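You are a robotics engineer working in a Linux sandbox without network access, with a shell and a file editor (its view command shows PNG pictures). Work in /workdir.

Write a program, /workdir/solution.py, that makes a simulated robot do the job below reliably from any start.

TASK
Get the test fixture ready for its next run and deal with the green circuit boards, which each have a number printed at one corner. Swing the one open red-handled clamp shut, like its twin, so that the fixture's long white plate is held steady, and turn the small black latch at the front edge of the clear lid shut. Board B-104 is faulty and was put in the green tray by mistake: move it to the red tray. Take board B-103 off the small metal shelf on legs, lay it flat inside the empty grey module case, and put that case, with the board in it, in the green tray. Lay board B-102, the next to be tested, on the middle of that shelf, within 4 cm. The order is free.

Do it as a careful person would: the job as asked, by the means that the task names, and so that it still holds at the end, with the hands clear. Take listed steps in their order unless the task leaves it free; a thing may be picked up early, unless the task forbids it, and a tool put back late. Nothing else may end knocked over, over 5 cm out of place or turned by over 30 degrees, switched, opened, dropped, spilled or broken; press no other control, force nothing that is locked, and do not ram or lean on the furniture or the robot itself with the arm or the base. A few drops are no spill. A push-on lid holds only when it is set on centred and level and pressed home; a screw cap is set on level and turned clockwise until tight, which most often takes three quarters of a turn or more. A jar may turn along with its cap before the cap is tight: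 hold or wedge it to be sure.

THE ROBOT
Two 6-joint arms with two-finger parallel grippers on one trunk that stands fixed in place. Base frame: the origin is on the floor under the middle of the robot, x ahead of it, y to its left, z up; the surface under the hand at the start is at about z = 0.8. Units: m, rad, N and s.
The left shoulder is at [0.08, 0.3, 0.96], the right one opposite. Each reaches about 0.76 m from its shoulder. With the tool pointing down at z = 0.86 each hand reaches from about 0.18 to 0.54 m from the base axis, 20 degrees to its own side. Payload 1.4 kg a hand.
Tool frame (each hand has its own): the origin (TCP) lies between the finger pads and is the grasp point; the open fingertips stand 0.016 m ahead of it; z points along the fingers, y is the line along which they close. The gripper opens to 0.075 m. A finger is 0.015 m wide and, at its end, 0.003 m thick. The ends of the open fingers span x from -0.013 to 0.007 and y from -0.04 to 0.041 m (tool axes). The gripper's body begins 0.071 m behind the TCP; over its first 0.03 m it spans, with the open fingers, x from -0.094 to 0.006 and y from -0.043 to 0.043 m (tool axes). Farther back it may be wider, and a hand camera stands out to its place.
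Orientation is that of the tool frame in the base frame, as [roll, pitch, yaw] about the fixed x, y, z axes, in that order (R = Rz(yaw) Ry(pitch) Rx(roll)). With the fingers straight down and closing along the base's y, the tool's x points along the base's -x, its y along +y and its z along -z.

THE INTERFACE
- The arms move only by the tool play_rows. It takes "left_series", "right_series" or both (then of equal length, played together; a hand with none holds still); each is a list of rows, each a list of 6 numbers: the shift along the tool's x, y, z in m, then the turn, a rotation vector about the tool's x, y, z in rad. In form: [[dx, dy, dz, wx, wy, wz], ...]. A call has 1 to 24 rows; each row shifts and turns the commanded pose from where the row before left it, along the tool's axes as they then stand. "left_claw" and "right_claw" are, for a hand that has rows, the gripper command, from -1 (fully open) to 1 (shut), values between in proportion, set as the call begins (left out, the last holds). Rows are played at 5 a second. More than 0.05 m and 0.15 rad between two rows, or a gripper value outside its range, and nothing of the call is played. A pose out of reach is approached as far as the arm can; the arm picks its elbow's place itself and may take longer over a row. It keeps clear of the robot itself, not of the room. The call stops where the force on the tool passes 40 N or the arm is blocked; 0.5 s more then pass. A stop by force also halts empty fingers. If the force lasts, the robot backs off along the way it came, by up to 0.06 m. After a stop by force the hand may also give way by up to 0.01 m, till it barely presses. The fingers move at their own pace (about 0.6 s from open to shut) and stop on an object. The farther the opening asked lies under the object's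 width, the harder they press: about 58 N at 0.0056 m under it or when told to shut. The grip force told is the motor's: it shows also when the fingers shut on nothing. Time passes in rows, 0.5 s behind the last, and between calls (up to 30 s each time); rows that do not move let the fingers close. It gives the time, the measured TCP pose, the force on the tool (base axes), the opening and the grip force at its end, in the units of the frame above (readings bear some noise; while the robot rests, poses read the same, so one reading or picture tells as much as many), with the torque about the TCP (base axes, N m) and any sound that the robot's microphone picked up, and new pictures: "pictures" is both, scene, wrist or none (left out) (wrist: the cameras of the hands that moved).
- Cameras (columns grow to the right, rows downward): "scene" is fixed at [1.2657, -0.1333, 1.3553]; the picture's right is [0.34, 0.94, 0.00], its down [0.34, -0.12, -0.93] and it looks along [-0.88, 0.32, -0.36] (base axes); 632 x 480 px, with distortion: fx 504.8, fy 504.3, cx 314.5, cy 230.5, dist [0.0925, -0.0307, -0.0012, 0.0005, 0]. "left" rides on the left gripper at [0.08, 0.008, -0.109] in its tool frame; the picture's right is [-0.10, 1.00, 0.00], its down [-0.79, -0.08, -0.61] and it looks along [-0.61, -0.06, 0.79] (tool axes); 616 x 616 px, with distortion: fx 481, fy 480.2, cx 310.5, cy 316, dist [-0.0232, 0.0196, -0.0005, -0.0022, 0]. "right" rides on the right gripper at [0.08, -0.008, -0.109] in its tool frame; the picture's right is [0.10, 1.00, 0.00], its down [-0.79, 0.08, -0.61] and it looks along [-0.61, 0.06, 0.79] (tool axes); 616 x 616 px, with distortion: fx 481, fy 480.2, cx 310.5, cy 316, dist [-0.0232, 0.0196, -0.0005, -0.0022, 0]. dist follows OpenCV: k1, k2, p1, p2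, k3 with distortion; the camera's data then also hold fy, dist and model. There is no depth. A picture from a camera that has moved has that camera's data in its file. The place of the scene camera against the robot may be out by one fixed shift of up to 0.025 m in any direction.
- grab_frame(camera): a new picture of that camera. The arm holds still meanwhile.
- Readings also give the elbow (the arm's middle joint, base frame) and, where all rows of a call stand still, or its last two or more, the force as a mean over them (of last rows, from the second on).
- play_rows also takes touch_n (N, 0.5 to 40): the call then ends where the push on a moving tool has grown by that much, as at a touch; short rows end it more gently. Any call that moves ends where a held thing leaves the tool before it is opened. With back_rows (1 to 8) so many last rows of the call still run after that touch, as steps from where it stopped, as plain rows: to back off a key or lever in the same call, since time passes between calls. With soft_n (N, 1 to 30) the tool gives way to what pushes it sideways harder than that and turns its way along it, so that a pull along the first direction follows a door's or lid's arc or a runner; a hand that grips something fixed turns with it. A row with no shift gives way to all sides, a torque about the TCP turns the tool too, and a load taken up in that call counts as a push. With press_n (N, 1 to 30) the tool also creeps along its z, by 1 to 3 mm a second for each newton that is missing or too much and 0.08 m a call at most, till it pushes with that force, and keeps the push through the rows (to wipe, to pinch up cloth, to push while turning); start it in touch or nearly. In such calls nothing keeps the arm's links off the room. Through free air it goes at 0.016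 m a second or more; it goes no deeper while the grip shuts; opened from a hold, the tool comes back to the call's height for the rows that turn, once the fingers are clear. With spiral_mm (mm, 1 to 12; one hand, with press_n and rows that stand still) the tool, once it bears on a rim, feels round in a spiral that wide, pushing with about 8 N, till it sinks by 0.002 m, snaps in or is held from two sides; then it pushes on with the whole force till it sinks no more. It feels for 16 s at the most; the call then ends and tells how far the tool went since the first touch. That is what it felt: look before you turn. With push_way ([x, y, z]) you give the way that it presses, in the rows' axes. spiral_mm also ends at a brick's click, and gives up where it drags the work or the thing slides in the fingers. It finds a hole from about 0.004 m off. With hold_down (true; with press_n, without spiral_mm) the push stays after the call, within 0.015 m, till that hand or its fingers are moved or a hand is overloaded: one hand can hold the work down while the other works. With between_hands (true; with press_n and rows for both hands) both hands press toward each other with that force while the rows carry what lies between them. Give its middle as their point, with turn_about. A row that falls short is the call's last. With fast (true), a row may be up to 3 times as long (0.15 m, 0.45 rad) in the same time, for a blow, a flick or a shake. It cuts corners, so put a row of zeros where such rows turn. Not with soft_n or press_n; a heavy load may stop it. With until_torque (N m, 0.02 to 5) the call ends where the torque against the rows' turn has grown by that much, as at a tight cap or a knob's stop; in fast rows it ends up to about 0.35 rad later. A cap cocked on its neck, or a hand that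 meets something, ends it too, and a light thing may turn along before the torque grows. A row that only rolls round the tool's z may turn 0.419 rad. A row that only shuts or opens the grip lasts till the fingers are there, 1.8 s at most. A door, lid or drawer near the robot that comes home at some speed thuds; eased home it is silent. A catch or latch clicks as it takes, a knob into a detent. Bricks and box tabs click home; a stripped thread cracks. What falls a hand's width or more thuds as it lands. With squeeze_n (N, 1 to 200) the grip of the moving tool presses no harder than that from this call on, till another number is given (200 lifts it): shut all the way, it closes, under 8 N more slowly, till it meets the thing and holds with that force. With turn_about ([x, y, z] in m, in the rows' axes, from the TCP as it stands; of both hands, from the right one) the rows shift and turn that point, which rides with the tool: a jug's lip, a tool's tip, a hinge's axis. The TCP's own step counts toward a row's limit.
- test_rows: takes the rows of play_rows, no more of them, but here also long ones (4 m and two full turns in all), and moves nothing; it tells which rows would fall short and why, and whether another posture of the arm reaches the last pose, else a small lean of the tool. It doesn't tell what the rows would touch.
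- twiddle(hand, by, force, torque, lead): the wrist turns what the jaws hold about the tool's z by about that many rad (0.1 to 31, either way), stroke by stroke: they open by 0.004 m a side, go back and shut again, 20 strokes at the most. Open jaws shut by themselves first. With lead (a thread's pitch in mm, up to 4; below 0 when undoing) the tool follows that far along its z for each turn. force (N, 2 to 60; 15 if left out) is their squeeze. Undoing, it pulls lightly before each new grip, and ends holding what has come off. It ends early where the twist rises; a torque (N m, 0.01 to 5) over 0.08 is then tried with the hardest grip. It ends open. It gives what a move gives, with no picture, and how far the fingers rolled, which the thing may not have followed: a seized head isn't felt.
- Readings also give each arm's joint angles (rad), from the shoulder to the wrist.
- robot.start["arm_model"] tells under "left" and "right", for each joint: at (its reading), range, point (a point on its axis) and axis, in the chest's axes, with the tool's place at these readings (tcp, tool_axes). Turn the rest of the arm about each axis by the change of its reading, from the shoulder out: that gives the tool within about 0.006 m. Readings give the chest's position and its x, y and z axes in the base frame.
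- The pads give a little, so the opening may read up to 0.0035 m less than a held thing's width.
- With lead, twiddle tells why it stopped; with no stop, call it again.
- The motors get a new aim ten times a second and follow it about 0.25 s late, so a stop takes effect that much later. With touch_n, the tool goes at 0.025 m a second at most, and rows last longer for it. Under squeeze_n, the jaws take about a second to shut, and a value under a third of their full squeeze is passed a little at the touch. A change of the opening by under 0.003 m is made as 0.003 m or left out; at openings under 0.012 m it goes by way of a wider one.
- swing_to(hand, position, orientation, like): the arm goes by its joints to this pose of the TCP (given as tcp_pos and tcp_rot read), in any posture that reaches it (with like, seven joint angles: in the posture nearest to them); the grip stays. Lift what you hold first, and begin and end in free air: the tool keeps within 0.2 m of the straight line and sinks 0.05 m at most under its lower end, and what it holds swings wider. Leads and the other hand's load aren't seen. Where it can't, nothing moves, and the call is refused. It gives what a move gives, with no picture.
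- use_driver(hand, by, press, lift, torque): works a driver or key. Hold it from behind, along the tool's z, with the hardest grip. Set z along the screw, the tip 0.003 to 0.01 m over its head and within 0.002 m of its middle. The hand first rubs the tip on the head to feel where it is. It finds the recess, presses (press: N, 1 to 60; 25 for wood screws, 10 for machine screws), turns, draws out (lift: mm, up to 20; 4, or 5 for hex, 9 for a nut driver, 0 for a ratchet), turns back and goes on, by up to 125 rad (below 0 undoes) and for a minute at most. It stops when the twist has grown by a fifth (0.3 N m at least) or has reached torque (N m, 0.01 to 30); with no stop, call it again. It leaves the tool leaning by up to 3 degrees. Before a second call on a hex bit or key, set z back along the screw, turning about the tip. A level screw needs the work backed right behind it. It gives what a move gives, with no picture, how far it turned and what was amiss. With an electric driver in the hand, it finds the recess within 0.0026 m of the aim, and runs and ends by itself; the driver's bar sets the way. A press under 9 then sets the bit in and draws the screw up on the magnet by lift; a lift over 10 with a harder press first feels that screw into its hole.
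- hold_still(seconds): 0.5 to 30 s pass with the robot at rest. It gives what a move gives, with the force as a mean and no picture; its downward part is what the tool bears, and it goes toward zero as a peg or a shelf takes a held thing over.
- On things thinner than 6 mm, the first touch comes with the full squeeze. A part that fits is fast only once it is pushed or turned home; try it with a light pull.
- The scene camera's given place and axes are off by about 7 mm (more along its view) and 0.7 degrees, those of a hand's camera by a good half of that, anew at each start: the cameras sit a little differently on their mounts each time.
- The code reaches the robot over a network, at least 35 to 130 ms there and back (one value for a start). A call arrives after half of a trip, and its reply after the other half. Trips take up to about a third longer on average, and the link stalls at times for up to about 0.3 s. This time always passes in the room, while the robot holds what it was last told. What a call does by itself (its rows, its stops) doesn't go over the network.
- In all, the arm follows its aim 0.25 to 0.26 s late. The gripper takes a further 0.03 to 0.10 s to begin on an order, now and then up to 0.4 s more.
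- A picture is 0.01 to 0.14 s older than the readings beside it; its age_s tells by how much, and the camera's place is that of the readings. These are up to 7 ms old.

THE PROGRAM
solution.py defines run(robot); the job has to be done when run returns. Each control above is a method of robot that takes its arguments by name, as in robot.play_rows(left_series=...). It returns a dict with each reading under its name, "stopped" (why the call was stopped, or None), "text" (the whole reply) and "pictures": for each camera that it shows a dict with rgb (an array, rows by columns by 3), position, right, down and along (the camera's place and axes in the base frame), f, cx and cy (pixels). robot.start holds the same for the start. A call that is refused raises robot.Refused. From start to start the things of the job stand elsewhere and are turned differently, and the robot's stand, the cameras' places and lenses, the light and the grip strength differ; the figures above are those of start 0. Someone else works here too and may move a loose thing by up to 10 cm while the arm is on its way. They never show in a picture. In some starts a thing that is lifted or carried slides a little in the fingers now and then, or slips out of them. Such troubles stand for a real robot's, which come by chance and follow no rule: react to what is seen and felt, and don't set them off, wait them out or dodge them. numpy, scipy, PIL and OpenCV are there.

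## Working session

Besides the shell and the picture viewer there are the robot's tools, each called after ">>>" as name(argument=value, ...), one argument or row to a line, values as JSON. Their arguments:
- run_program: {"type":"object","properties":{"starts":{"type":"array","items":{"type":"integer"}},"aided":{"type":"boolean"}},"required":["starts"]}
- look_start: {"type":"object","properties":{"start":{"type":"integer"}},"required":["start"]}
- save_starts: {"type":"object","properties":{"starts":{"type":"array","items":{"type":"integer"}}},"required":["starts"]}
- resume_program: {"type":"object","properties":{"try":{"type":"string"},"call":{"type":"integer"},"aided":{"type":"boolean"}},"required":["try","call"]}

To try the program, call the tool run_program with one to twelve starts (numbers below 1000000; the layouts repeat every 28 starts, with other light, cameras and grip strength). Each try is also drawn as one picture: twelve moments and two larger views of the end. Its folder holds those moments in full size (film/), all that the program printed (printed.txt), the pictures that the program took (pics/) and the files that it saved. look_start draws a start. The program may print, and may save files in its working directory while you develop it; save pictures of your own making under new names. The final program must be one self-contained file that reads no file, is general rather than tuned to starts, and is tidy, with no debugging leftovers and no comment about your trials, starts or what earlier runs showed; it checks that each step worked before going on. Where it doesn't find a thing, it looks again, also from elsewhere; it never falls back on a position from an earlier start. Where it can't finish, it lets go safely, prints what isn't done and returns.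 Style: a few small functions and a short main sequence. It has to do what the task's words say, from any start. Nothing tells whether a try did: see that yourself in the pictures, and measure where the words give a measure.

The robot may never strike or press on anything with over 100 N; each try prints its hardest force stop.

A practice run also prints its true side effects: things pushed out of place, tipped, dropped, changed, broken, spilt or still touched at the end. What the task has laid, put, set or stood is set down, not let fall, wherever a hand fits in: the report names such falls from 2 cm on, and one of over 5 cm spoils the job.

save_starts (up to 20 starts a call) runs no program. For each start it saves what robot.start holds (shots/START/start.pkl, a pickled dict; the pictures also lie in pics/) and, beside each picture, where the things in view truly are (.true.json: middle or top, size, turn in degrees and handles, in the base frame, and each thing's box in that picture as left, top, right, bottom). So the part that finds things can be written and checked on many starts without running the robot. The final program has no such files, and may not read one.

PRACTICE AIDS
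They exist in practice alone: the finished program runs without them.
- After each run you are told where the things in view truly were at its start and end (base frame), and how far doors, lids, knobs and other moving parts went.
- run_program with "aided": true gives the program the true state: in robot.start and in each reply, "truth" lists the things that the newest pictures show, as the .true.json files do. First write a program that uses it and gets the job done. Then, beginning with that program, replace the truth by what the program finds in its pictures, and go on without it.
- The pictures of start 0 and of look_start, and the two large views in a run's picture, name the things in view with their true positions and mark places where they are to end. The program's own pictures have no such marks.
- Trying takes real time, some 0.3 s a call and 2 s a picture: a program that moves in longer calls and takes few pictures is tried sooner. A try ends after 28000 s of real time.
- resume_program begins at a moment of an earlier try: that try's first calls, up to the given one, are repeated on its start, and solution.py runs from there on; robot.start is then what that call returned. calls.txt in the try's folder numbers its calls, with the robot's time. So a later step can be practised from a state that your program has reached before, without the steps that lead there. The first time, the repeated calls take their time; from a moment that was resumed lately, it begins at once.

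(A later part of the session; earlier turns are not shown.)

```bash
cd /workdir && ls && ls src dev && wc -l src/*.py && cat src/p0.py src/p1.py
```

```text
__pycache__
build.py
dev
pics
py
runs
shots
solution.py
src
src_v1
start0
tbl.py
v
dev:
R.pkl
bench.py
cal0.pkl
cal11.pkl
cal12.pkl
cam.py
dims.py
e1.py
e2.py
e3.py
e4.py
e5.py
kin0.py
log.py
mont.py
p0.py
p1.py
show.py
sight.pkl
t1.py
t10.py
t11.py
t12.py
t13.py
t14.py
t15.py
t16.py
t17.py
t18.py
t19.py
t2.py
t20.py
t21.py
t22.py
t23.py
t24.py
t25.py
t26.py
t27.py
t28.py
t3.py
t4.py
t5.py
t6.py
t7.py
t8.py
t9.py
u.py

src:
p0.py
p1.py
p2.py
p3.py
p4.py
p5.py
p6.py
p8.py
   61 src/p0.py
  224 src/p1.py
  143 src/p2.py
  112 src/p3.py
  100 src/p4.py
  117 src/p5.py
  187 src/p6.py
   16 src/p8.py
  960 total
from collections import Counter, namedtuple
from itertools import accumulate

import cv2
import numpy as np
from scipy.optimize import least_squares
from scipy.sparse.csgraph import dijkstra
from scipy.spatial.transform import Rotation

inv = np.linalg.inv
norm = np.linalg.norm
DEG = np.pi / 180


class Trouble(Exception):
    """A step didn't work out; it may be tried again."""


def pose(xyz=(0, 0, 0), rot=None):
    """Homogeneous transform(s) from position(s) and rotation vector(s)."""
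    xyz, rot = np.broadcast_arrays(np.asarray(xyz, float), np.zeros(3) if rot is None else rot)
    T = np.zeros(xyz.shape[:-1] + (4, 4))
    T[..., :3, :3] = Rotation.from_rotvec(rot.reshape(-1, 3).copy()).as_matrix().reshape(xyz.shape + (3,))
    T[..., :3, 3], T[..., 3, 3] = xyz, 1
    return T


def turn(axis, angle):
    """Turn(s) about the x, y or z axis (0, 1, 2)."""
    i, j = (axis + 1) % 3, (axis + 2) % 3
    T = np.tile(np.eye(4), np.shape(angle) + (1, 1))
    T[..., i, i] = T[..., j, j] = np.cos(angle)
    T[..., j, i], T[..., i, j] = np.sin(angle), -np.sin(angle)
    return T


def shift(x=0., y=0., z=0.):
    T = np.eye(4)
    T[:3, 3] = x, y, z
    return T


def six(T):
    """Position and rotation vector of a transform."""
    rot = Rotation.from_matrix(T[..., :3, :3].reshape(-1, 3, 3)).as_rotvec()
    return np.concatenate([T[..., :3, 3], rot.reshape(T.shape[:-2] + (3,))], -1)


def apply(T, points):
    return np.asarray(points, float) @ np.swapaxes(T[..., :3, :3], -1, -2) + (T[..., None, :3, 3] if T.ndim > 2 else T[:3, 3])


def aim(azimuth, tilt, roll=0.):
    """Tool orientation: leaning from straight down by tilt toward azimuth, rolled about the fingers."""
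    return turn(2, azimuth) @ turn(1, np.pi - np.asarray(tilt)) @ turn(2, roll)


def at(xyz, T):
    T = np.array(T)
    T[..., :3, 3] = xyz
    return T
from p0 import *

TABLE, SHELF_TOP = 0.8, 0.961
import os; E = lambda k, d: float(os.environ.get(k, d))


def pieces(ring, length):
    """Both ends (m) of the pieces of a level rectangle (x0, x1, y0, y1, z in mm)."""
    x0, x1, y0, y1, z = ring[:5]
    corners = np.array([(x0, y0, z), (x1, y0, z), (x1, y1, z), (x0, y1, z), (x0, y0, z)], float)
    cuts = np.vstack([np.linspace(a, b, int(norm(b - a) / length) + 1, endpoint=False) for a, b in zip(corners, corners[1:])])
    return np.stack([cuts, np.roll(cuts, -1, 0)], 1) / 1000


class Shape:
    """A thing's boxes (x0, x1, y0, y1, z0, z1) and level rectangles of edges (x0, x1, y0, y1, z), in mm.

    The first rectangle is its outline; a sixth number, 1 or -1, keeps only the near or the far edges.
    Further rectangles are named by the colour that lies along them.
    """

    def __init__(self, boxes, rings, piece=12.3, symmetry=1, rough=False, **colours):
        self.boxes, self.rough = np.array(boxes, float).reshape(-1, 3, 2) / 1000, rough
        self.half, self.height = np.array(rings[0][1:4:2]) / 1000, rings[0][4] / 1000
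        self.ends = np.vstack([pieces(ring, piece) for ring in rings])
        self.facing = np.vstack([np.cross(np.diff(pieces(ring, piece), axis=1)[:, 0], (0, 0, sum(ring[5:]))) for ring in rings])
        self.flips, self.twins = turn(2, np.array([0, np.pi] if symmetry == 1 else [0])), turn(2, 2 * np.pi * np.arange(symmetry) / symmetry)
        self.colours = {name: pieces(ring, piece / 2)[:, 0] for name, ring in colours.items()}

    def nearest_twin(self, T, other):
        """Of the poses that look just like T, the one that is turned most like the other."""
        return max(T @ self.twins, key=lambda twin: twin[:3, 0] @ other[:3, 0])

    def hides(self, T, points):
        """Whether the shape at T lies between the camera and each point (all in the camera's frame)."""
        eye = inv(T)[:3, 3]
        ray = (apply(inv(T), points) - eye)[:, None, :, None] + 1e-12
        t = np.sort((self.boxes + (2e-4, -2e-4) - eye[:, None]) / ray, -1)
        enter, leave = t[..., 0].max(-1), t[..., 1].min(-1)
        return ((enter < leave) & (enter < 1) & (leave > 0)).any(1)


def centred(x, y, *rest):
    return (-x, x, -y, y, *rest)


def walls(x, y, inner_x, inner_y, z):
    return [(-x, x, -y, -inner_y, 0, z), (-x, x, inner_y, y, 0, z), (-x, -inner_x, -y, y, 0, z), (inner_x, x, -y, y, 0, z)]


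CAN, CONNECTOR, LABEL = (-12.9, 32.9, -25.9, 13.9), (-12.3, 22.2, 21.8, 32.3), (-44.8, -10, -34.2, -24.3)
BOARD = Shape([centred(47, 36, 0, 2), (*CAN, 2, 17.1), (*CONNECTOR, 2, 10.4), (-40, -21, 12, 20, 2, 11)],
              [centred(47, 36, 2, -1), centred(47, 36, 0, 1), (*CAN, 17.1), (*CAN, 2), (*CONNECTOR, 10.4), (*CONNECTOR, 2), (*LABEL, 2.2)],
              green=centred(43, 33, 2), pale=(-4, 24, -17, 5, 17))
SOCKET = (52.5, 69, -13, 13)
CASE_BOXES = walls(52.2, 41.1, 49, 38, 14.5) + [centred(52.2, 41.1, 0, 1.8), (*SOCKET, 0, 13.5)]
CASE_RINGS = [centred(52.2, 41.1, 14.5), centred(52.2, 41.1, 0, 1), centred(49, 38, 14.5), (*SOCKET, 13.5), (*SOCKET, 0, 1)]
CASE = Shape(CASE_BOXES, CASE_RINGS + [centred(49, 38, 1.8)], pale=centred(30, 20, 2), dark=(56, 67, -11, 11, 13.5))
FULL_CASE = Shape(CASE_BOXES + [centred(33, 26, 0, 19)], CASE_RINGS, green=centred(43, 32, 4), dark=(56, 67, -11, 11, 13.5))
SHELF = Shape([centred(64, 63.6, -7.5, 0)], [centred(64, 63.6, 0), centred(64, 63.6, -7.5, 1)], 14, 4, pale=centred(57, 57, 0))
TRAY_BOXES = walls(84.7, 74.5, 80.8, 70.9, 21.5)
TRAY_RINGS = [centred(85, 75, 21.5, -1), centred(85, 75, 0, 1)]
GREEN_TRAY, RED_TRAY = (Shape(TRAY_BOXES, TRAY_RINGS, 12.3, 2, True, **{colour: centred(76, 66, 15)}) for colour in ("green", "red"))


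def sample(image, uv):
    flat = uv.astype(np.float32).reshape(len(uv), -1, 2)
    values = cv2.remap(image, flat[..., 0], flat[..., 1], cv2.INTER_LINEAR, borderMode=cv2.BORDER_REPLICATE)
    return values.reshape(uv.shape[:-1] + image.shape[2:])


class Picture:
    """An undistorted picture of a hand's camera, with the state of the arm that took it."""

    def __init__(self, data, arm):
        self.K = np.array([[data["f"], 0, data["cx"]], [0, data["fy"], data["cy"]], [0, 0, 1]])
        self.rgb = cv2.undistort(data["rgb"], self.K, np.array(data["dist"])).astype(np.float32)
        self.tone = np.sqrt(cv2.GaussianBlur(self.rgb, (0, 0), 0.7) / 255 + 0.02)
        self.arm, self.q, self.gap, self.boards = arm, arm.q, arm.gap, None
        self.mask_hand()

    def camera(self):
        return self.arm.camera(self.q)

    def project(self, points):
        return points[..., :2] / np.maximum(points[..., 2:], 0.01) * np.diag(self.K)[:2] + self.K[:2, 2]

    def mask_hand(self):
        """Mark what the hand leaves free, and balance the colours on the bright part of that."""
        self.free = np.pad(np.ones(np.subtract(self.rgb.shape[:2], 10), np.float32), 5)
        for side in (-1, 1):
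            tip, knee, root = ([(x, side * (self.gap / 2 + y), z) for x in (back, .007) for y in (0, thick)]
                               for back, thick, z in [(-.008, .004, .017), (-.025, E('K', .009), -.012), (-.094, .027, -.06)])
            body = [(x, side * y, z) for x in (-.094, .007) for y in (-.01, .07) for z in (-.06, -.085)]
            for part in (tip + knee, knee + root, body):
                hull = cv2.convexHull(self.project(apply(inv(self.arm.lens()), part)).astype(np.int32))
                cv2.fillConvexPoly(self.free, hull, 0)
                cv2.polylines(self.free, [hull], True, 0, 6)
        pixels = self.rgb[self.free > 0][::20]
        self.white = np.median(pixels[pixels.min(1) >= np.percentile(pixels.min(1), 70)], 0)

    def shows(self, shape, T):
        """Whether a fair share of the shape at T (camera frame) has the colours that it should have."""
        for colour, points in shape.colours.items():
            uv = self.project(apply(T, points))
            seen = (sample(self.free, uv) > 0.5) & ~shape.hides(T, apply(T, points))
            if coloured(sample(self.rgb, uv)[seen] / self.white, colour).sum() < 0.3 * seen.sum() - 0.5:
                return False
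        return True


def coloured(rgb, colour):
    r, g, b = np.moveaxis(rgb + 0.02, -1, 0)
    red, green, dark = r > 1.5 * g, g > 1.13 * np.sqrt(r * b), r + g + b < 1.25
    return {"red": red, "green": green, "dark": dark, "pale": ~(red | green | dark)}[colour]


def edge_contrasts(pic, shape, T, others, reach):
    """For each edge piece in view: the contrast across it, and how it moves (px) with the shape's pose."""
    mid = shape.ends.mean(1)
    a, b = (apply(T, shape.ends[:, i]) for i in (0, 1))
    seen = (((inv(T)[:3, 3] - mid) * shape.facing).sum(1) >= 0) & (norm(pic.project(b) - pic.project(a), axis=1) > 3)
    for points in (0.9 * a + 0.1 * b, 0.1 * a + 0.9 * b):
        seen &= (sample(pic.free, pic.project(points)) > 0.9) & ~shape.hides(T, points)
        for other, where in others:
            seen &= ~other.hides(where, points)
    if seen.mean() < (0.13 if shape.rough else 0.2):
        return None, None
    a, b, mid = pic.project(a[seen]), pic.project(b[seen]), mid[seen]
    normal = (b - a)[:, ::-1] * (1, -1) / norm(b - a, axis=1)[:, None]
    along = a[:, None] + (b - a)[:, None] * np.linspace(0.1, 0.9, 9)[:, None]
    scale = max(1, E('S', 0.2) / T[2, 3])
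    tone = sample(pic.tone, along[:, :, None] + normal[:, None, None] * np.arange(-reach - 0.5, reach + 1, 0.5)[:, None] * scale)
    step = tone[:, :, 2:] - tone[:, :, :-2]
    step = np.sort(step, 1)[:, 2:-2].mean(1) if E('M', 1) else step.mean(1)
    moved = pic.project(apply(T @ pose(np.eye(6)[:, :3] * 1e-5, np.eye(6)[:, 3:] * 1e-5), mid))
    pic.dbg = (a, b)  #DEV
    return norm(step, axis=2), ((moved - pic.project(apply(T, mid))) * normal).sum(2).T / 1e-5 / scale


def edge_peaks(contrast, faint):
    """Strength (0 to 1) and offset (px) of each local maximum of the contrast."""
    left, mid, right = contrast[:, :-2], contrast[:, 1:-1], contrast[:, 2:]
    strength = np.where((mid > left) & (mid >= right), mid ** E('P', 2) / (mid ** E('P', 2) + (faint * E('F', 1)) ** E('P', 2) + (E('R', 0) * mid.max(1, keepdims=True)) ** E('P', 2)), 0)
    offset = np.arange(mid.shape[1]) - (mid.shape[1] - 1) / 2 + 0.5 * (left - right) / np.minimum(left - 2 * mid + right, -1e-9)
    return strength, np.where(strength > 0, offset / 2, 99)


def likely_step(strength, J, off, spread, width):
    """The change of pose that lays the most edge pieces on peaks, by ever narrower random tries."""
    rng, mean, cov = np.random.default_rng(0), np.zeros(6), np.diag(spread * width) ** 2
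    near = np.lib.stride_tricks.sliding_window_view(np.pad(strength, ((0, 0), (12, 12))), 25, 1)
    for blur in np.array((3, 2.5, 2, 1.5, 1.2, 1, 0.8)) * max(width, 0.6):
        table = (near * np.exp(-0.5 * (np.arange(-12, 13) / 2 / blur) ** 2)).max(-1)
        tries = rng.multivariate_normal(mean, cov, 1500)
        column = np.clip(np.rint(2 * tries @ J.T).astype(int) + table.shape[1] // 2, 0, table.shape[1] - 1)
        score = table[np.arange(len(J)), column].sum(1) - 0.3 * (((tries + off) / spread) ** 2).sum(1)
        best = tries[np.argsort(-score)[:40]]
        mean, cov = best[:10].mean(0), np.cov(best.T) * 1.3
    return mean


Fit = namedtuple("Fit", "score pose information share")
NO_FIT = Fit(0, None, None, 0)


def fit_edges(pic, shape, guess, spread, others=(), colours=True):
    """The shape's pose in the camera's frame near the guess; the score is the share of its edges that were found."""
    T, spread = guess, np.array(spread)
    for width, blur in ((1, 0), (0.3, 0), (0, 1.5), (0, 1), (0, 0.7), (0, 0.7)):
        contrast, J = edge_contrasts(pic, shape, T, others, 30 if width else 12)
        if J is None:
            return NO_FIT
        (strength, offsets), off = edge_peaks(contrast, 0.06 if shape.rough else 0.012), six(inv(guess) @ T)
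        if width:
            step = likely_step(strength, J, off, spread, width)
        else:
            weight = strength * np.exp(-0.5 * (offsets / blur) ** 2)
            offset, weight = offsets[np.arange(len(J)), weight.argmax(1)], weight.max(1)
            information = 4 * J.T @ (J * weight[:, None])
            step = np.linalg.solve(information + np.diag(spread ** -2), 4 * J.T @ (weight * offset) - off / spread ** 2)
        T = T @ pose(step[:3], step[3:])
    pic.dbgw = weight  #DEV
    chance = np.mean([(strength * np.exp(-0.5 * ((offsets - aside) / blur) ** 2)).max(1) for aside in (-10, -8, -6, -4, 4, 6, 8, 10)])
    score = (weight.mean() - chance) / (1 - chance) * (not colours or pic.shows(shape, T))
    return Fit(score, T, information + np.diag([0.05 ** -2] * 3 + [0.5 ** -2] * 3), len(J) / len(shape.ends))


def outline_places(pic, shape, z):
    """Likely places for the shape on a surface at height z, from its outline in views from above."""
    camera, cell, found = pic.camera(), shape.half[0] / 19, []
    ray = camera[:3, :3] @ (0, -0.15, 1)
    centre = camera[:3, 3] + ray * np.clip((z - camera[2, 3]) / min(ray[2], -0.1), 0, 0.6)
    x, y = np.mgrid[-0.28:0.28:cell, -0.28:0.28:cell]
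    grid = np.stack([x, y, 0 * x + shape.height], -1)
    nx, ny = np.rint(shape.half / cell).astype(int)
    for yaw in np.arange(0, 180, 6) * DEG:
        frame = shift(*centre[:2], z) @ turn(2, yaw)
        uv = pic.project(apply(inv(camera) @ frame, grid))
        view, free = sample(pic.tone, uv), cv2.erode(sample(pic.free, uv), None)
        gx, gy = (cv2.transform(cv2.Sobel(view, -1, *d) ** 2, np.ones((1, 3))) for d in ((0, 1), (1, 0)))
        sides = []
        for across, along, axis, n, size in ((gx, gy, 0, nx, (2 * ny, 1)), (gy, gx, 1, ny, (1, 2 * nx))):
            line = cv2.blur(np.where(free > 0.9, across / (across + 6 * along + 0.01), 0.25), size)
            line = cv2.dilate(line, np.ones((3, 1) if axis == 0 else (1, 3)))
            sides += [np.roll(line, n, axis), np.roll(line, -n, axis)]
        score = np.prod(sides, 0) * free
        for i, j in np.argwhere((score == cv2.dilate(score, np.ones((21, 21)))) & (score > 0.02)):
            found.append((score[i, j], frame @ shift(*grid[i, j, :2])))
    places = []
    for _, T in sorted(found, key=lambda f: -f[0]):
        if len(places) < 4 and not any(alike(T, P, 0.015, 0.15) for P in places) and any(pic.shows(shape, inv(camera) @ T @ flip) for flip in shape.flips):
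            places.append(T)
    return places


def alike(A, B, distance, angle):
    return norm(A[:3, 3] - B[:3, 3]) < distance and norm(six(inv(A) @ B)[3:]) < angle


def search(pic, shape, z, spread, others=()):
    """The fits of the shape on a surface at about height z, the best first."""
    fits = [fit_edges(pic, shape, inv(pic.camera()) @ place @ flip, spread, others) for place in outline_places(pic, shape, z) for flip in shape.flips]
    return sorted((fit for fit in fits if fit.score > 0.35), key=lambda f: -f.score)
```

```bash
cd /workdir && cat src/p2.py src/p3.py src/p4.py
```

```text
from p1 import *

ERRORS = np.array([.01, .02, .02, .04, .04, .04, .01, .005, .005, .005, .02, .002, .002, .002, .003, .007, .007, .007])
BACKLASH = np.array([.002, 0, 0, 0, .0014, 0])
FRICTION, FRICTION_PER_M = np.array([.0035, .002, .006, .003, .005, .005]), np.array([0, .02, 0, 0, 0, 0])


class Arm:
    """One arm: its kinematics, corrected by the errors found so far, and its moves.

    Joints: azimuth, three pitches, wrist yaw, roll. Errors: joint offsets, base shift and turn, hand shift, camera turn.
    """

    def __init__(self, robot, side):
        self.robot, self.side, self.errors, self.lag, self.held = robot, side, np.zeros(len(ERRORS)), np.zeros(6), None
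        model, chest, real = robot.start["arm_model"][side], robot.start["chest position"], [0, 1, 3, 4, 5, 6]
        p, axis = np.array(model["point"])[real] + chest, np.array(model["axis"])[real]
        s = np.sign(axis[0, 2])
        self.sign, self.zero = np.array([s, 1, 1, 1, s, s]), np.array([0, 0, 0, 0, np.pi / 2, 0])
        self.limits = np.sort((np.array(model["range"])[real] - self.zero[:, None]) * self.sign[:, None])
        wrist, q = p[5] + axis[5] * ((p[4] - p[5]) @ axis[5]), self.angles(model["at"])
        self.base = np.r_[p[0, :2], p[1, 2]]
        self.length = [norm(b - a) for a, b in zip([self.base, *p[1:4]], [*p[1:4], wrist])]
        self.bend = q[1] + q[2] - np.arccos((p[3, 2] - p[2, 2]) / self.length[2])
        self.hand = shift(*np.array(model["tool_axes"]) @ (np.add(model["tcp"], chest) - wrist))
        self.q = self.angles(robot.start[side + "_joint angles"])
        self.read(robot.start)
        data = robot.start["pictures"][side]
        axes = Rotation.from_matrix(np.c_[data["right"], data["down"], data["along"]])
        self.mount = inv(self.tool()) @ pose(data["position"], axes.as_rotvec())

    def angles(self, reading):
        return (np.array(reading)[[0, 1, 3, 4, 5, 6]] - self.zero) * self.sign

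    def read(self, reply):
        motors = self.angles(reply[self.side + "_joint angles"])
        self.q, self.gap = np.clip(self.q, motors - BACKLASH, motors + BACKLASH), reply[self.side + "_finger_gap"]

    def frames(self, q, errors=None):
        """Frames of elbow, wrist pitch, wrist centre and tool at these joint readings."""
        errors, (l0, l1, l2, l3) = self.errors if errors is None else errors, self.length
        q = np.moveaxis(q + errors[..., :6], -1, 0)
        shoulder = pose(self.base + errors[..., 6:9], errors[..., 9:12]) @ turn(2, q[0]) @ shift(x=l0) @ turn(1, q[1])
        elbow = shoulder @ shift(z=l1) @ turn(1, q[2] - self.bend)
        pitch = elbow @ shift(z=l2) @ turn(1, q[3] + self.bend)
        wrist = pitch @ shift(z=l3) @ turn(0, q[4])
        return elbow, pitch, wrist, wrist @ turn(2, q[5]) @ self.hand @ pose(errors[..., 12:15])

    def tool(self):
        return self.frames(self.q)[-1]

    def lens(self, errors=None):
        """The camera in the tool's frame."""
        return pose(rot=(self.errors if errors is None else errors)[..., 15:]) @ self.mount

    def camera(self, q, errors=None):
        return self.frames(q, errors)[-1] @ self.lens(errors)

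    def solve(self, T):
        """Joint readings for tool pose(s), and the reach in m that is left (below zero: can't be reached)."""
        l0, l1, l2, l3 = self.length
        T = inv(pose(self.base + self.errors[6:9], self.errors[9:12])) @ T @ inv(self.hand @ pose(self.errors[12:15]))
        w = T[..., :3, 3]
        azimuth = np.arctan2(w[..., 1], w[..., 0])
        R = turn(2, -azimuth) @ T
        pitch = np.arctan2(R[..., 0, 2], R[..., 2, 2]) % (2 * np.pi)
        r, z = np.hypot(w[..., 0], w[..., 1]) - l0 - l3 * np.sin(pitch), w[..., 2] - l3 * np.cos(pitch)
        d = np.hypot(r, z)
        elbow = np.arccos(np.clip((d * d - l1 * l1 - l2 * l2) / (2 * l1 * l2), -1, 1))
        upper = np.arctan2(r, z) - np.arctan2(l2 * np.sin(elbow), l1 + l2 * np.cos(elbow))
        q = np.stack([azimuth, upper, elbow + self.bend, pitch - upper - elbow - self.bend,
                      -np.arcsin(np.clip(R[..., 1, 2], -1, 1)), np.arctan2(R[..., 1, 0], R[..., 1, 1])], -1) - self.errors[:6]
        play = np.minimum(q - self.limits[:, 0], self.limits[:, 1] - q).min(-1)
        return q, np.minimum(l1 + l2 - d, 0.1 * play)

    def between(self, A, B, step=0.03):
        """Poses from A to B, on an arc about the shoulder and turning evenly."""
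        ends = np.array([A, B])[:, :3, 3] - self.base
        ends = np.c_[np.arctan2(ends[:, 1], ends[:, 0]), np.hypot(ends[:, 0], ends[:, 1]), ends[:, 2]]
        start = turn(2, -ends[0, 0]) @ A
        rot, way = six(inv(start) @ turn(2, -ends[1, 0]) @ B)[3:], ends[1] - ends[0]
        rows = int(max(norm(way * (ends[:, 1].max(), 1, 1)), 0.25 * (norm(rot) + abs(way[0]))) / step) + 1
        t = np.arange(1, rows + 1)[:, None] / rows
        azimuth, r, z = (ends[0] + t * way).T
        return at(self.base + np.c_[r * np.cos(azimuth), r * np.sin(azimuth), z], turn(2, azimuth) @ start @ pose(rot=t * rot))

    def play(self, rows, **options):
        reply = self.robot.play_rows(**{self.side + "_series": np.asarray(rows).tolist()}, **options)
        self.read(reply)
        return reply

    def follow(self, poses, **options):
        """Move through the poses, each joint aimed ahead by as much as its friction holds it back."""
        def ahead(lag, dq):
            return np.where(abs(dq) > 0.004 / len(path), np.sign(dq) * np.maximum(band, lag * np.sign(dq)), lag)

        for first in range(0, len(poses), 22):
            path = np.vstack([self.q, self.solve(poses[first:first + 22])[0]])
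            friction = FRICTION + FRICTION_PER_M * norm(poses[first:first + 22][-1, :2, 3] - self.base[:2])
            band = BACKLASH + friction * (1 if len(path) > 2 else 0.65)
            aims = path + list(accumulate(np.diff(path, axis=0), ahead, initial=self.lag))
            rows = six(inv(self.frames(aims[:-1], 0 * ERRORS)[-1]) @ self.frames(aims[1:], 0 * ERRORS)[-1])
            parts = np.maximum(norm(rows[:, :3], axis=1) / 0.049, norm(rows[:, 3:], axis=1) / 0.149)
            stopped = self.play(np.vstack([rows / np.maximum(parts, 1)[:, None], np.zeros((2, 6))]), **options)["stopped"]
            self.lag = np.clip(aims[-1] - self.q, -friction - 0.007, friction + 0.007) * (not stopped)
            if stopped:
                raise Trouble(stopped)

    def go(self, T, step=0.03, **options):
        self.follow(self.between(self.tool(), T, step), **options)

    def settle(self, T, tolerance=0.001):
        """Go slowly to T, and correct for what friction leaves."""
        for _ in range(4):
            self.go(T, 0.006)
            note("settle", (self.tool() - T)[:3, 3] * 1000, six(inv(T) @ self.tool())[3:] / DEG)  #DEV
            if alike(self.tool(), T, tolerance, 0.015):
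                break

    def open_to(self, gap):
        """Open or shut the fingers; a gap of zero grips."""
        if abs(gap - self.gap) > 0.002:
            self.play(np.zeros((5, 6)), **{self.side + "_claw": float(np.clip(1 - gap / 0.0375, -1, 1))})

    def picture(self):
        return Picture(self.robot.grab_frame(camera=self.side)["pictures"][self.side], self)

    def find_fingertips(self, pics):
        """Shift the camera's mount so that the open fingertips lie where the pictures show them."""
        brightest, seen = np.max([pic.rgb.mean(2) for pic in pics], 0), []
        tips = apply(inv(self.mount), [(0.006, side * (self.gap / 2 + 0.0015), 0.016) for side in (-1, 1)])
        for u, v in pics[0].project(tips).astype(int):
            window = brightest[v - 45:v + 70, u - 45:u + 45]
            dark = window < (np.percentile(window[-20:], 10) + np.median(window[:20])) / 2
            labels = cv2.connectedComponents(dark.astype(np.uint8))[1]
            rows, columns = np.nonzero(labels == np.bincount(labels[-1], dark[-1]).argmax())
            top = rows < rows.min() + 6
            seen.append((u - 45 + columns[top].mean(), v - 48.2 + rows[top].mean()))
        fit = least_squares(lambda t: (pics[0].project(tips - t) - seen).ravel(), np.zeros(3))
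        if np.abs(fit.fun).max() < 3 and norm(fit.x) < 0.025:
            self.mount = self.mount @ shift(*fit.x)
        for pic in pics:
            pic.mask_hand()
from p2 import *

WIDE, NEAR = [.005, .005, .008, .04, .04, .04], [.004, .004, .002, .008, .008, .04]
Sighting = namedtuple("Sighting", "arm q thing pose whitening")


class Thing:
    """A thing where it lies now, with how surely (m) its height is known."""

    def __init__(self, shape, where, slack=0.0005):
        self.shape, self.pose, self.height, self.slack = shape, where, where[2, 3], slack


def levelled(T, z=None):
    return shift(*T[:2, 3], T[2, 3] if z is None else z) @ turn(2, np.arctan2(T[1, 0] - T[0, 1], T[0, 0] + T[1, 1]))


def sighting(pic, thing, fit):
    noise = inv(fit.information) + np.diag([0.0005 + 0.002 * fit.pose[2, 3]] * 3 + [0.004] * 3) ** 2 * (25 if thing.shape.rough else 1)
    return Sighting(pic.arm, pic.q, thing, fit.pose, np.linalg.cholesky(inv(noise)).T)


def calibrate(sightings, doubts=(4, 3)):
    """Fit the arms' errors and the things' poses to all sightings; the odd ones out count for less."""
    n, arms, things = len(ERRORS), *(list(dict.fromkeys(getattr(s, key) for s in sightings)) for key in ("arm", "thing"))
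    cuts = np.cumsum([0] + [n] * len(arms) + [6] * len(things))
    slot = {item: np.arange(a, b) for item, a, b in zip(arms + things, cuts, cuts[1:])}
    nudge = np.eye(n + 7)[:, 1:] * 1e-6
    nudged = pose(nudge[:, n:n + 3], nudge[:, n + 3:])
    for doubt in doubts if sightings else ():
        weights = np.concatenate([ERRORS ** -2] * len(arms) + [np.array([1, 1, t.slack, 10 * t.slack, 10 * t.slack, 10]) ** -2 for t in things])
        H = np.diag(weights)
        g = weights * np.concatenate([arm.errors for arm in arms] + [six(inv(levelled(t.pose, t.height)) @ t.pose) for t in things])
        for s in sightings:
            r = six(inv(s.arm.camera(s.q, s.arm.errors + nudge[:, :n]) @ s.pose) @ s.thing.pose @ nudged) @ s.whitening.T
            J, weight, index = (r[1:] - r[0]) / 1e-6, 1 / (1 + r[0] @ r[0] / doubt ** 2), np.r_[slot[s.arm], slot[s.thing]]
            H[np.ix_(index, index)] += weight * J @ J.T
            g[index] += weight * J @ r[0]
        step = -np.linalg.solve(H, g)
        for arm in arms:
            arm.errors = arm.errors + step[slot[arm]]
        for thing in things:
            thing.pose = thing.pose @ pose(*step[slot[thing]].reshape(2, 3))


def blockers(pic, things, but=None):
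    """What may hide an edge, in the camera's frame."""
    held = [(pic.arm.held.shape, inv(pic.arm.lens()) @ pic.arm.held.pose)] if pic.arm.held else []
    return held + [(thing.shape, inv(pic.camera()) @ thing.pose) for thing in things if thing is not but]


def fit_near(pic, thing, things):
    """The thing's fit where it is thought to be; a fit that strays from there counts as a miss."""
    guess = inv(pic.camera()) @ thing.pose
    if not 0.05 < guess[2, 3] < 0.62:
        return NO_FIT
    fit = fit_edges(pic, thing.shape, guess, NEAR, blockers(pic, things, thing), colours=False)
    return fit if fit.pose is None or alike(guess, fit.pose, 0.008 + 0.015 * guess[2, 3], 0.1) else fit._replace(score=0)


def fit_held(pic):
    """The held thing's fit; between the finger pads it can only slide and swivel."""
    held, lens = pic.arm.held, pic.arm.lens()
    across = np.abs(held.pose[1, :3])
    spread = np.r_[0.004 - (0.004 - E('Y', .0005)) * across, E('T', .006) + 0.06 * across]
    guesses = pose([(0, 0, 0), (0, 0, 0.008), (0, 0, 0.003), (0, 0, 0.003)], [(0, 0, 0), (0, 0, 0), (0, 0.15, 0), (0, -0.15, 0)]) @ held.pose
    return max((fit_edges(pic, held.shape, inv(lens) @ guess, spread, colours=False) for guess in guesses), key=lambda fit: fit.score)


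def fits_around(pic, thing, things):
    """Fits of the thing's shape within a hand's length of its last place, where none of its kind is known to lie."""
    def own(where):
        distance = {other: norm(other.pose[:3, 3] - where[:3, 3]) for other in things if other.shape is thing.shape}
        return min(distance, key=distance.get) is thing and distance[thing] < 0.16 and abs(where[2, 3] - thing.height) < 0.012

    fits = search(pic, thing.shape, thing.height, WIDE, blockers(pic, things, thing))
    fits = [fit._replace(pose=thing.shape.nearest_twin(fit.pose, inv(pic.camera()) @ thing.pose)) for fit in fits]
    return [fit for fit in fits if fit.share > 0.3 and own(pic.camera() @ fit.pose)]


def locate(pics, shape, z, things=()):
    """Where the shape lies flat at height z: the places that the pictures vote for, the surest first."""
    votes = []
    for pic in pics:
        for fit in search(pic, shape, z, NEAR, blockers(pic, things)):
            T = pic.camera() @ fit.pose
            if abs(T[2, 3] - z) < 0.012 and T[2, 2] > 0.997:
                votes.append(((fit.score - 0.3) * fit.share, pic, levelled(T, z)))

    def support(T):
        agree = [(vote, pic) for vote, pic, other in votes if alike(shape.nearest_twin(other, T), T, 0.025, 0.15)]
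        return sum({pic: vote for vote, pic in sorted(agree, key=lambda a: a[0])}.values())

    places = []
    for vote, _, T in sorted(votes, key=lambda v: -support(v[2]) - v[0]):
        places += [] if any(alike(T, other, 0.05, 4) for other in places) else [T]
    locate.dbg = [support(T) for T in places]  #DEV
    return places


def calibrate_on_boards(pics):
    """A first calibration, from the boards that the pictures show at about the table's height."""
    boards, sightings = [], []
    for pic in pics:
        pic.boards = search(pic, BOARD, TABLE, WIDE) if pic.boards is None else pic.boards
        for fit in pic.boards:
            place = levelled(pic.camera() @ fit.pose, TABLE + 0.002)
            if fit.score > 0.55 and fit.share > 0.42:
                boards += [] if any(alike(b.pose, place, 0.07, 0.3) for b in boards) else [Thing(BOARD, place, 0.002)]
                sightings.append(sighting(pic, min(boards, key=lambda b: norm(b.pose - place)), fit))
    calibrate(sightings, (100, 30, 10, 5, 3, 3))
    return sightings
from p3 import *

ROOM = [(-500, 2000, -2000, 2000, 0, 800), (-200, 145, -700, 700, 800, 858), (-30, 90, -50, 50, 800, 1700),
        (0, 125, 240, 360, 800, 1010), (0, 125, -360, -240, 800, 1010)]
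UNEXPLORED = [(480, 2000, -2000, 2000, 800, 1000), (0, 2000, -2000, 2000, 800, 900)]
STATION = [(-64, 64, -64, 64, -30, 0), *[(x - 8, x + 8, y - 8, y + 8, -161, 0) for x in (-48, 48) for y in (-48, 48)],
           (85, 400, -640, 218, -161, -81), (100, 300, -414, 108, -161, -31), (82, 120, -259, -149, -81, -11),
           (170, 400, -344, 41, -81, 39), (-88, 33, 129, 211, -161, -137), (-100, 30, 241, 341, -161, -126),
           (-105, -75, 265, 295, -161, -76), (-120, 75, 361, 680, -161, -96), (-105, -55, 395, 445, -161, -71),
           (35, 70, 361, 680, -161, 0), (200, 290, 311, 420, -161, 9), (-50, 150, 680, 850, -161, 200),
           (-95, 15, -555, -445, -161, -147), (-70, 110, -800, -620, -161, -135)]
MARGIN = 0.012


def hand_spheres(arm, gap):
    """Spheres (x, y, z, radius in mm) that cover the fingers, the gripper and its camera."""
    fingers = [(x, side * (500 * gap + y), z, 0) for side in (-1, 1) for z in (16, 12, 8, 4, 0, -5, -12, -20, -30, -45)
               for x in np.linspace(6, np.interp(z, (-60, -30, 16), (-94, -40, -6)), 3) for y in (0, np.interp(z, (-60, 16), (25, 3)))]
    plate = [(x, y * (500 * gap + 14), -72, 19) for x in np.linspace(-84, -4, 4) for y in np.linspace(-1, 1, 5)]
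    return fingers + plate + [(-44, 0, z, 37) for z in (-105, -135, -165)] + [(*1000 * arm.mount[:3, 3], 24), (50, 0, -109, 18), (15, 0, -109, 25)]


def arm_spheres(arm, q, gap):
    """Centres and radii of spheres that cover the arm from the elbow on, at joint readings q."""
    elbow, pitch, wrist, tool = arm.frames(q)
    parts = [(elbow, [(0, 0, z, 48) for z in np.linspace(0, 1000 * arm.length[2], 7)]), (pitch, [(0, 0, 0, 55)]),
             (wrist, [(x, 0, 0, 42) for x in (0, -40, -72)]), (tool, hand_spheres(arm, gap))]
    centres = np.concatenate([apply(frame, np.array(spheres)[:, :3] / 1000) for frame, spheres in parts], -2)
    return centres, np.concatenate([np.array(spheres)[:, 3] / 1000 for _, spheres in parts])


class Obstacles:
    """Groups of boxes, each group in a frame of its own."""

    def __init__(self, groups):
        self.groups = [(inv(frame), np.array(boxes, np.float32).reshape(-1, 3, 2)) for frame, boxes in groups]

    def distance(self, points):
        """From each point to the nearest box; below zero inside one."""
        nearest = np.full(points.shape[:-1], 1, np.float32)
        for frame, boxes in self.groups:
            local = (frame[:3, :3] @ points.reshape(-1, 3).T + frame[:3, 3:]).astype(np.float32)
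            for box in boxes:
                out = np.maximum(box[:, :1] - local, local - box[:, 1:])
                distance = np.sqrt((np.maximum(out, 0) ** 2).sum(0)) + np.minimum(out.max(0), 0)
                nearest = np.minimum(nearest, distance.reshape(nearest.shape))
        return nearest

    def room(self, arm, poses, gap, load=None):
        """How far the arm and its load stay from everything at each tool pose; -1 where it doesn't reach."""
        q, reach = arm.solve(poses)
        room, reached = np.full(reach.shape, -1.), reach > 0.001
        if reached.any():
            centres, radii = arm_spheres(arm, q[reached], gap)
            room[reached] = (self.distance(centres) - radii).min(-1)
            if load:
                room[reached] = np.minimum(room[reached], self.distance(apply(poses[reached] @ load.pose, load.shape.ends[:, 0])).min(-1))
        return room


def bearing(arm, point):
    return np.arctan2(point[..., 1] - arm.base[1], point[..., 0] - arm.base[0])


def waypoints(arm, T):
    """Poses drawn back and raised from T; a load stays as level as it is."""
    radial = bearing(arm, T[:3, 3])
    turns = [T, turn(2, radial - np.arctan2(-T[0, 1], T[1, 1])) @ T] + ([] if arm.held else [aim(radial, 0.3), aim(radial, 0.8)])
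    return [at(T[:3, 3] + (-back * np.cos(radial), -back * np.sin(radial), up), R)
            for R in turns for back in (-0.06, 0, 0.05, 0.11, 0.2) for up in (0, 0.03, 0.07, 0.13, 0.2)]


def route(arm, goal, obstacles):
    """The legs of a free way to the goal, or None; a load is carried low."""
    def room(poses):
        return obstacles.room(arm, poses, arm.gap, arm.held)

    def free(poses):
        allowed = room(ends) - 0.002 + 0.2 * norm(poses[:, None, :3, 3] - ends[:, :3, 3], axis=2)
        return (room(poses) > np.clip(allowed.min(1), -0.5, MARGIN)).all()

    ends = np.array([arm.tool(), goal])
    nodes = np.array(waypoints(arm, ends[0]) + waypoints(arm, goal))
    nodes = np.concatenate([ends, nodes[room(nodes) > MARGIN]])
    features = np.c_[nodes[:, :3, 3], 0.05 * arm.solve(nodes)[0]]
    height = (nodes[:, 2, 3] - TABLE) * (10 if arm.held else 0)
    cost, checked = norm(features[:, None] - features, axis=2) * (1 + height[:, None] + height) + 0.05, set()
    for _ in range(600):
        length, after = dijkstra(cost, indices=1, return_predecessors=True)
        if np.isinf(length[0]):
            break
        stops = [0]
        while stops[-1] != 1:
            stops.append(after[stops[-1]])
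        for leg in set(zip(stops, stops[1:])) - checked:
            checked.add(leg)
            if not free(arm.between(*nodes[list(leg)], 0.015)):
                cost[leg] = cost[leg[::-1]] = np.inf
        if np.isfinite(cost[stops[:-1], stops[1:]]).all():
            return nodes[stops[1:]]
```

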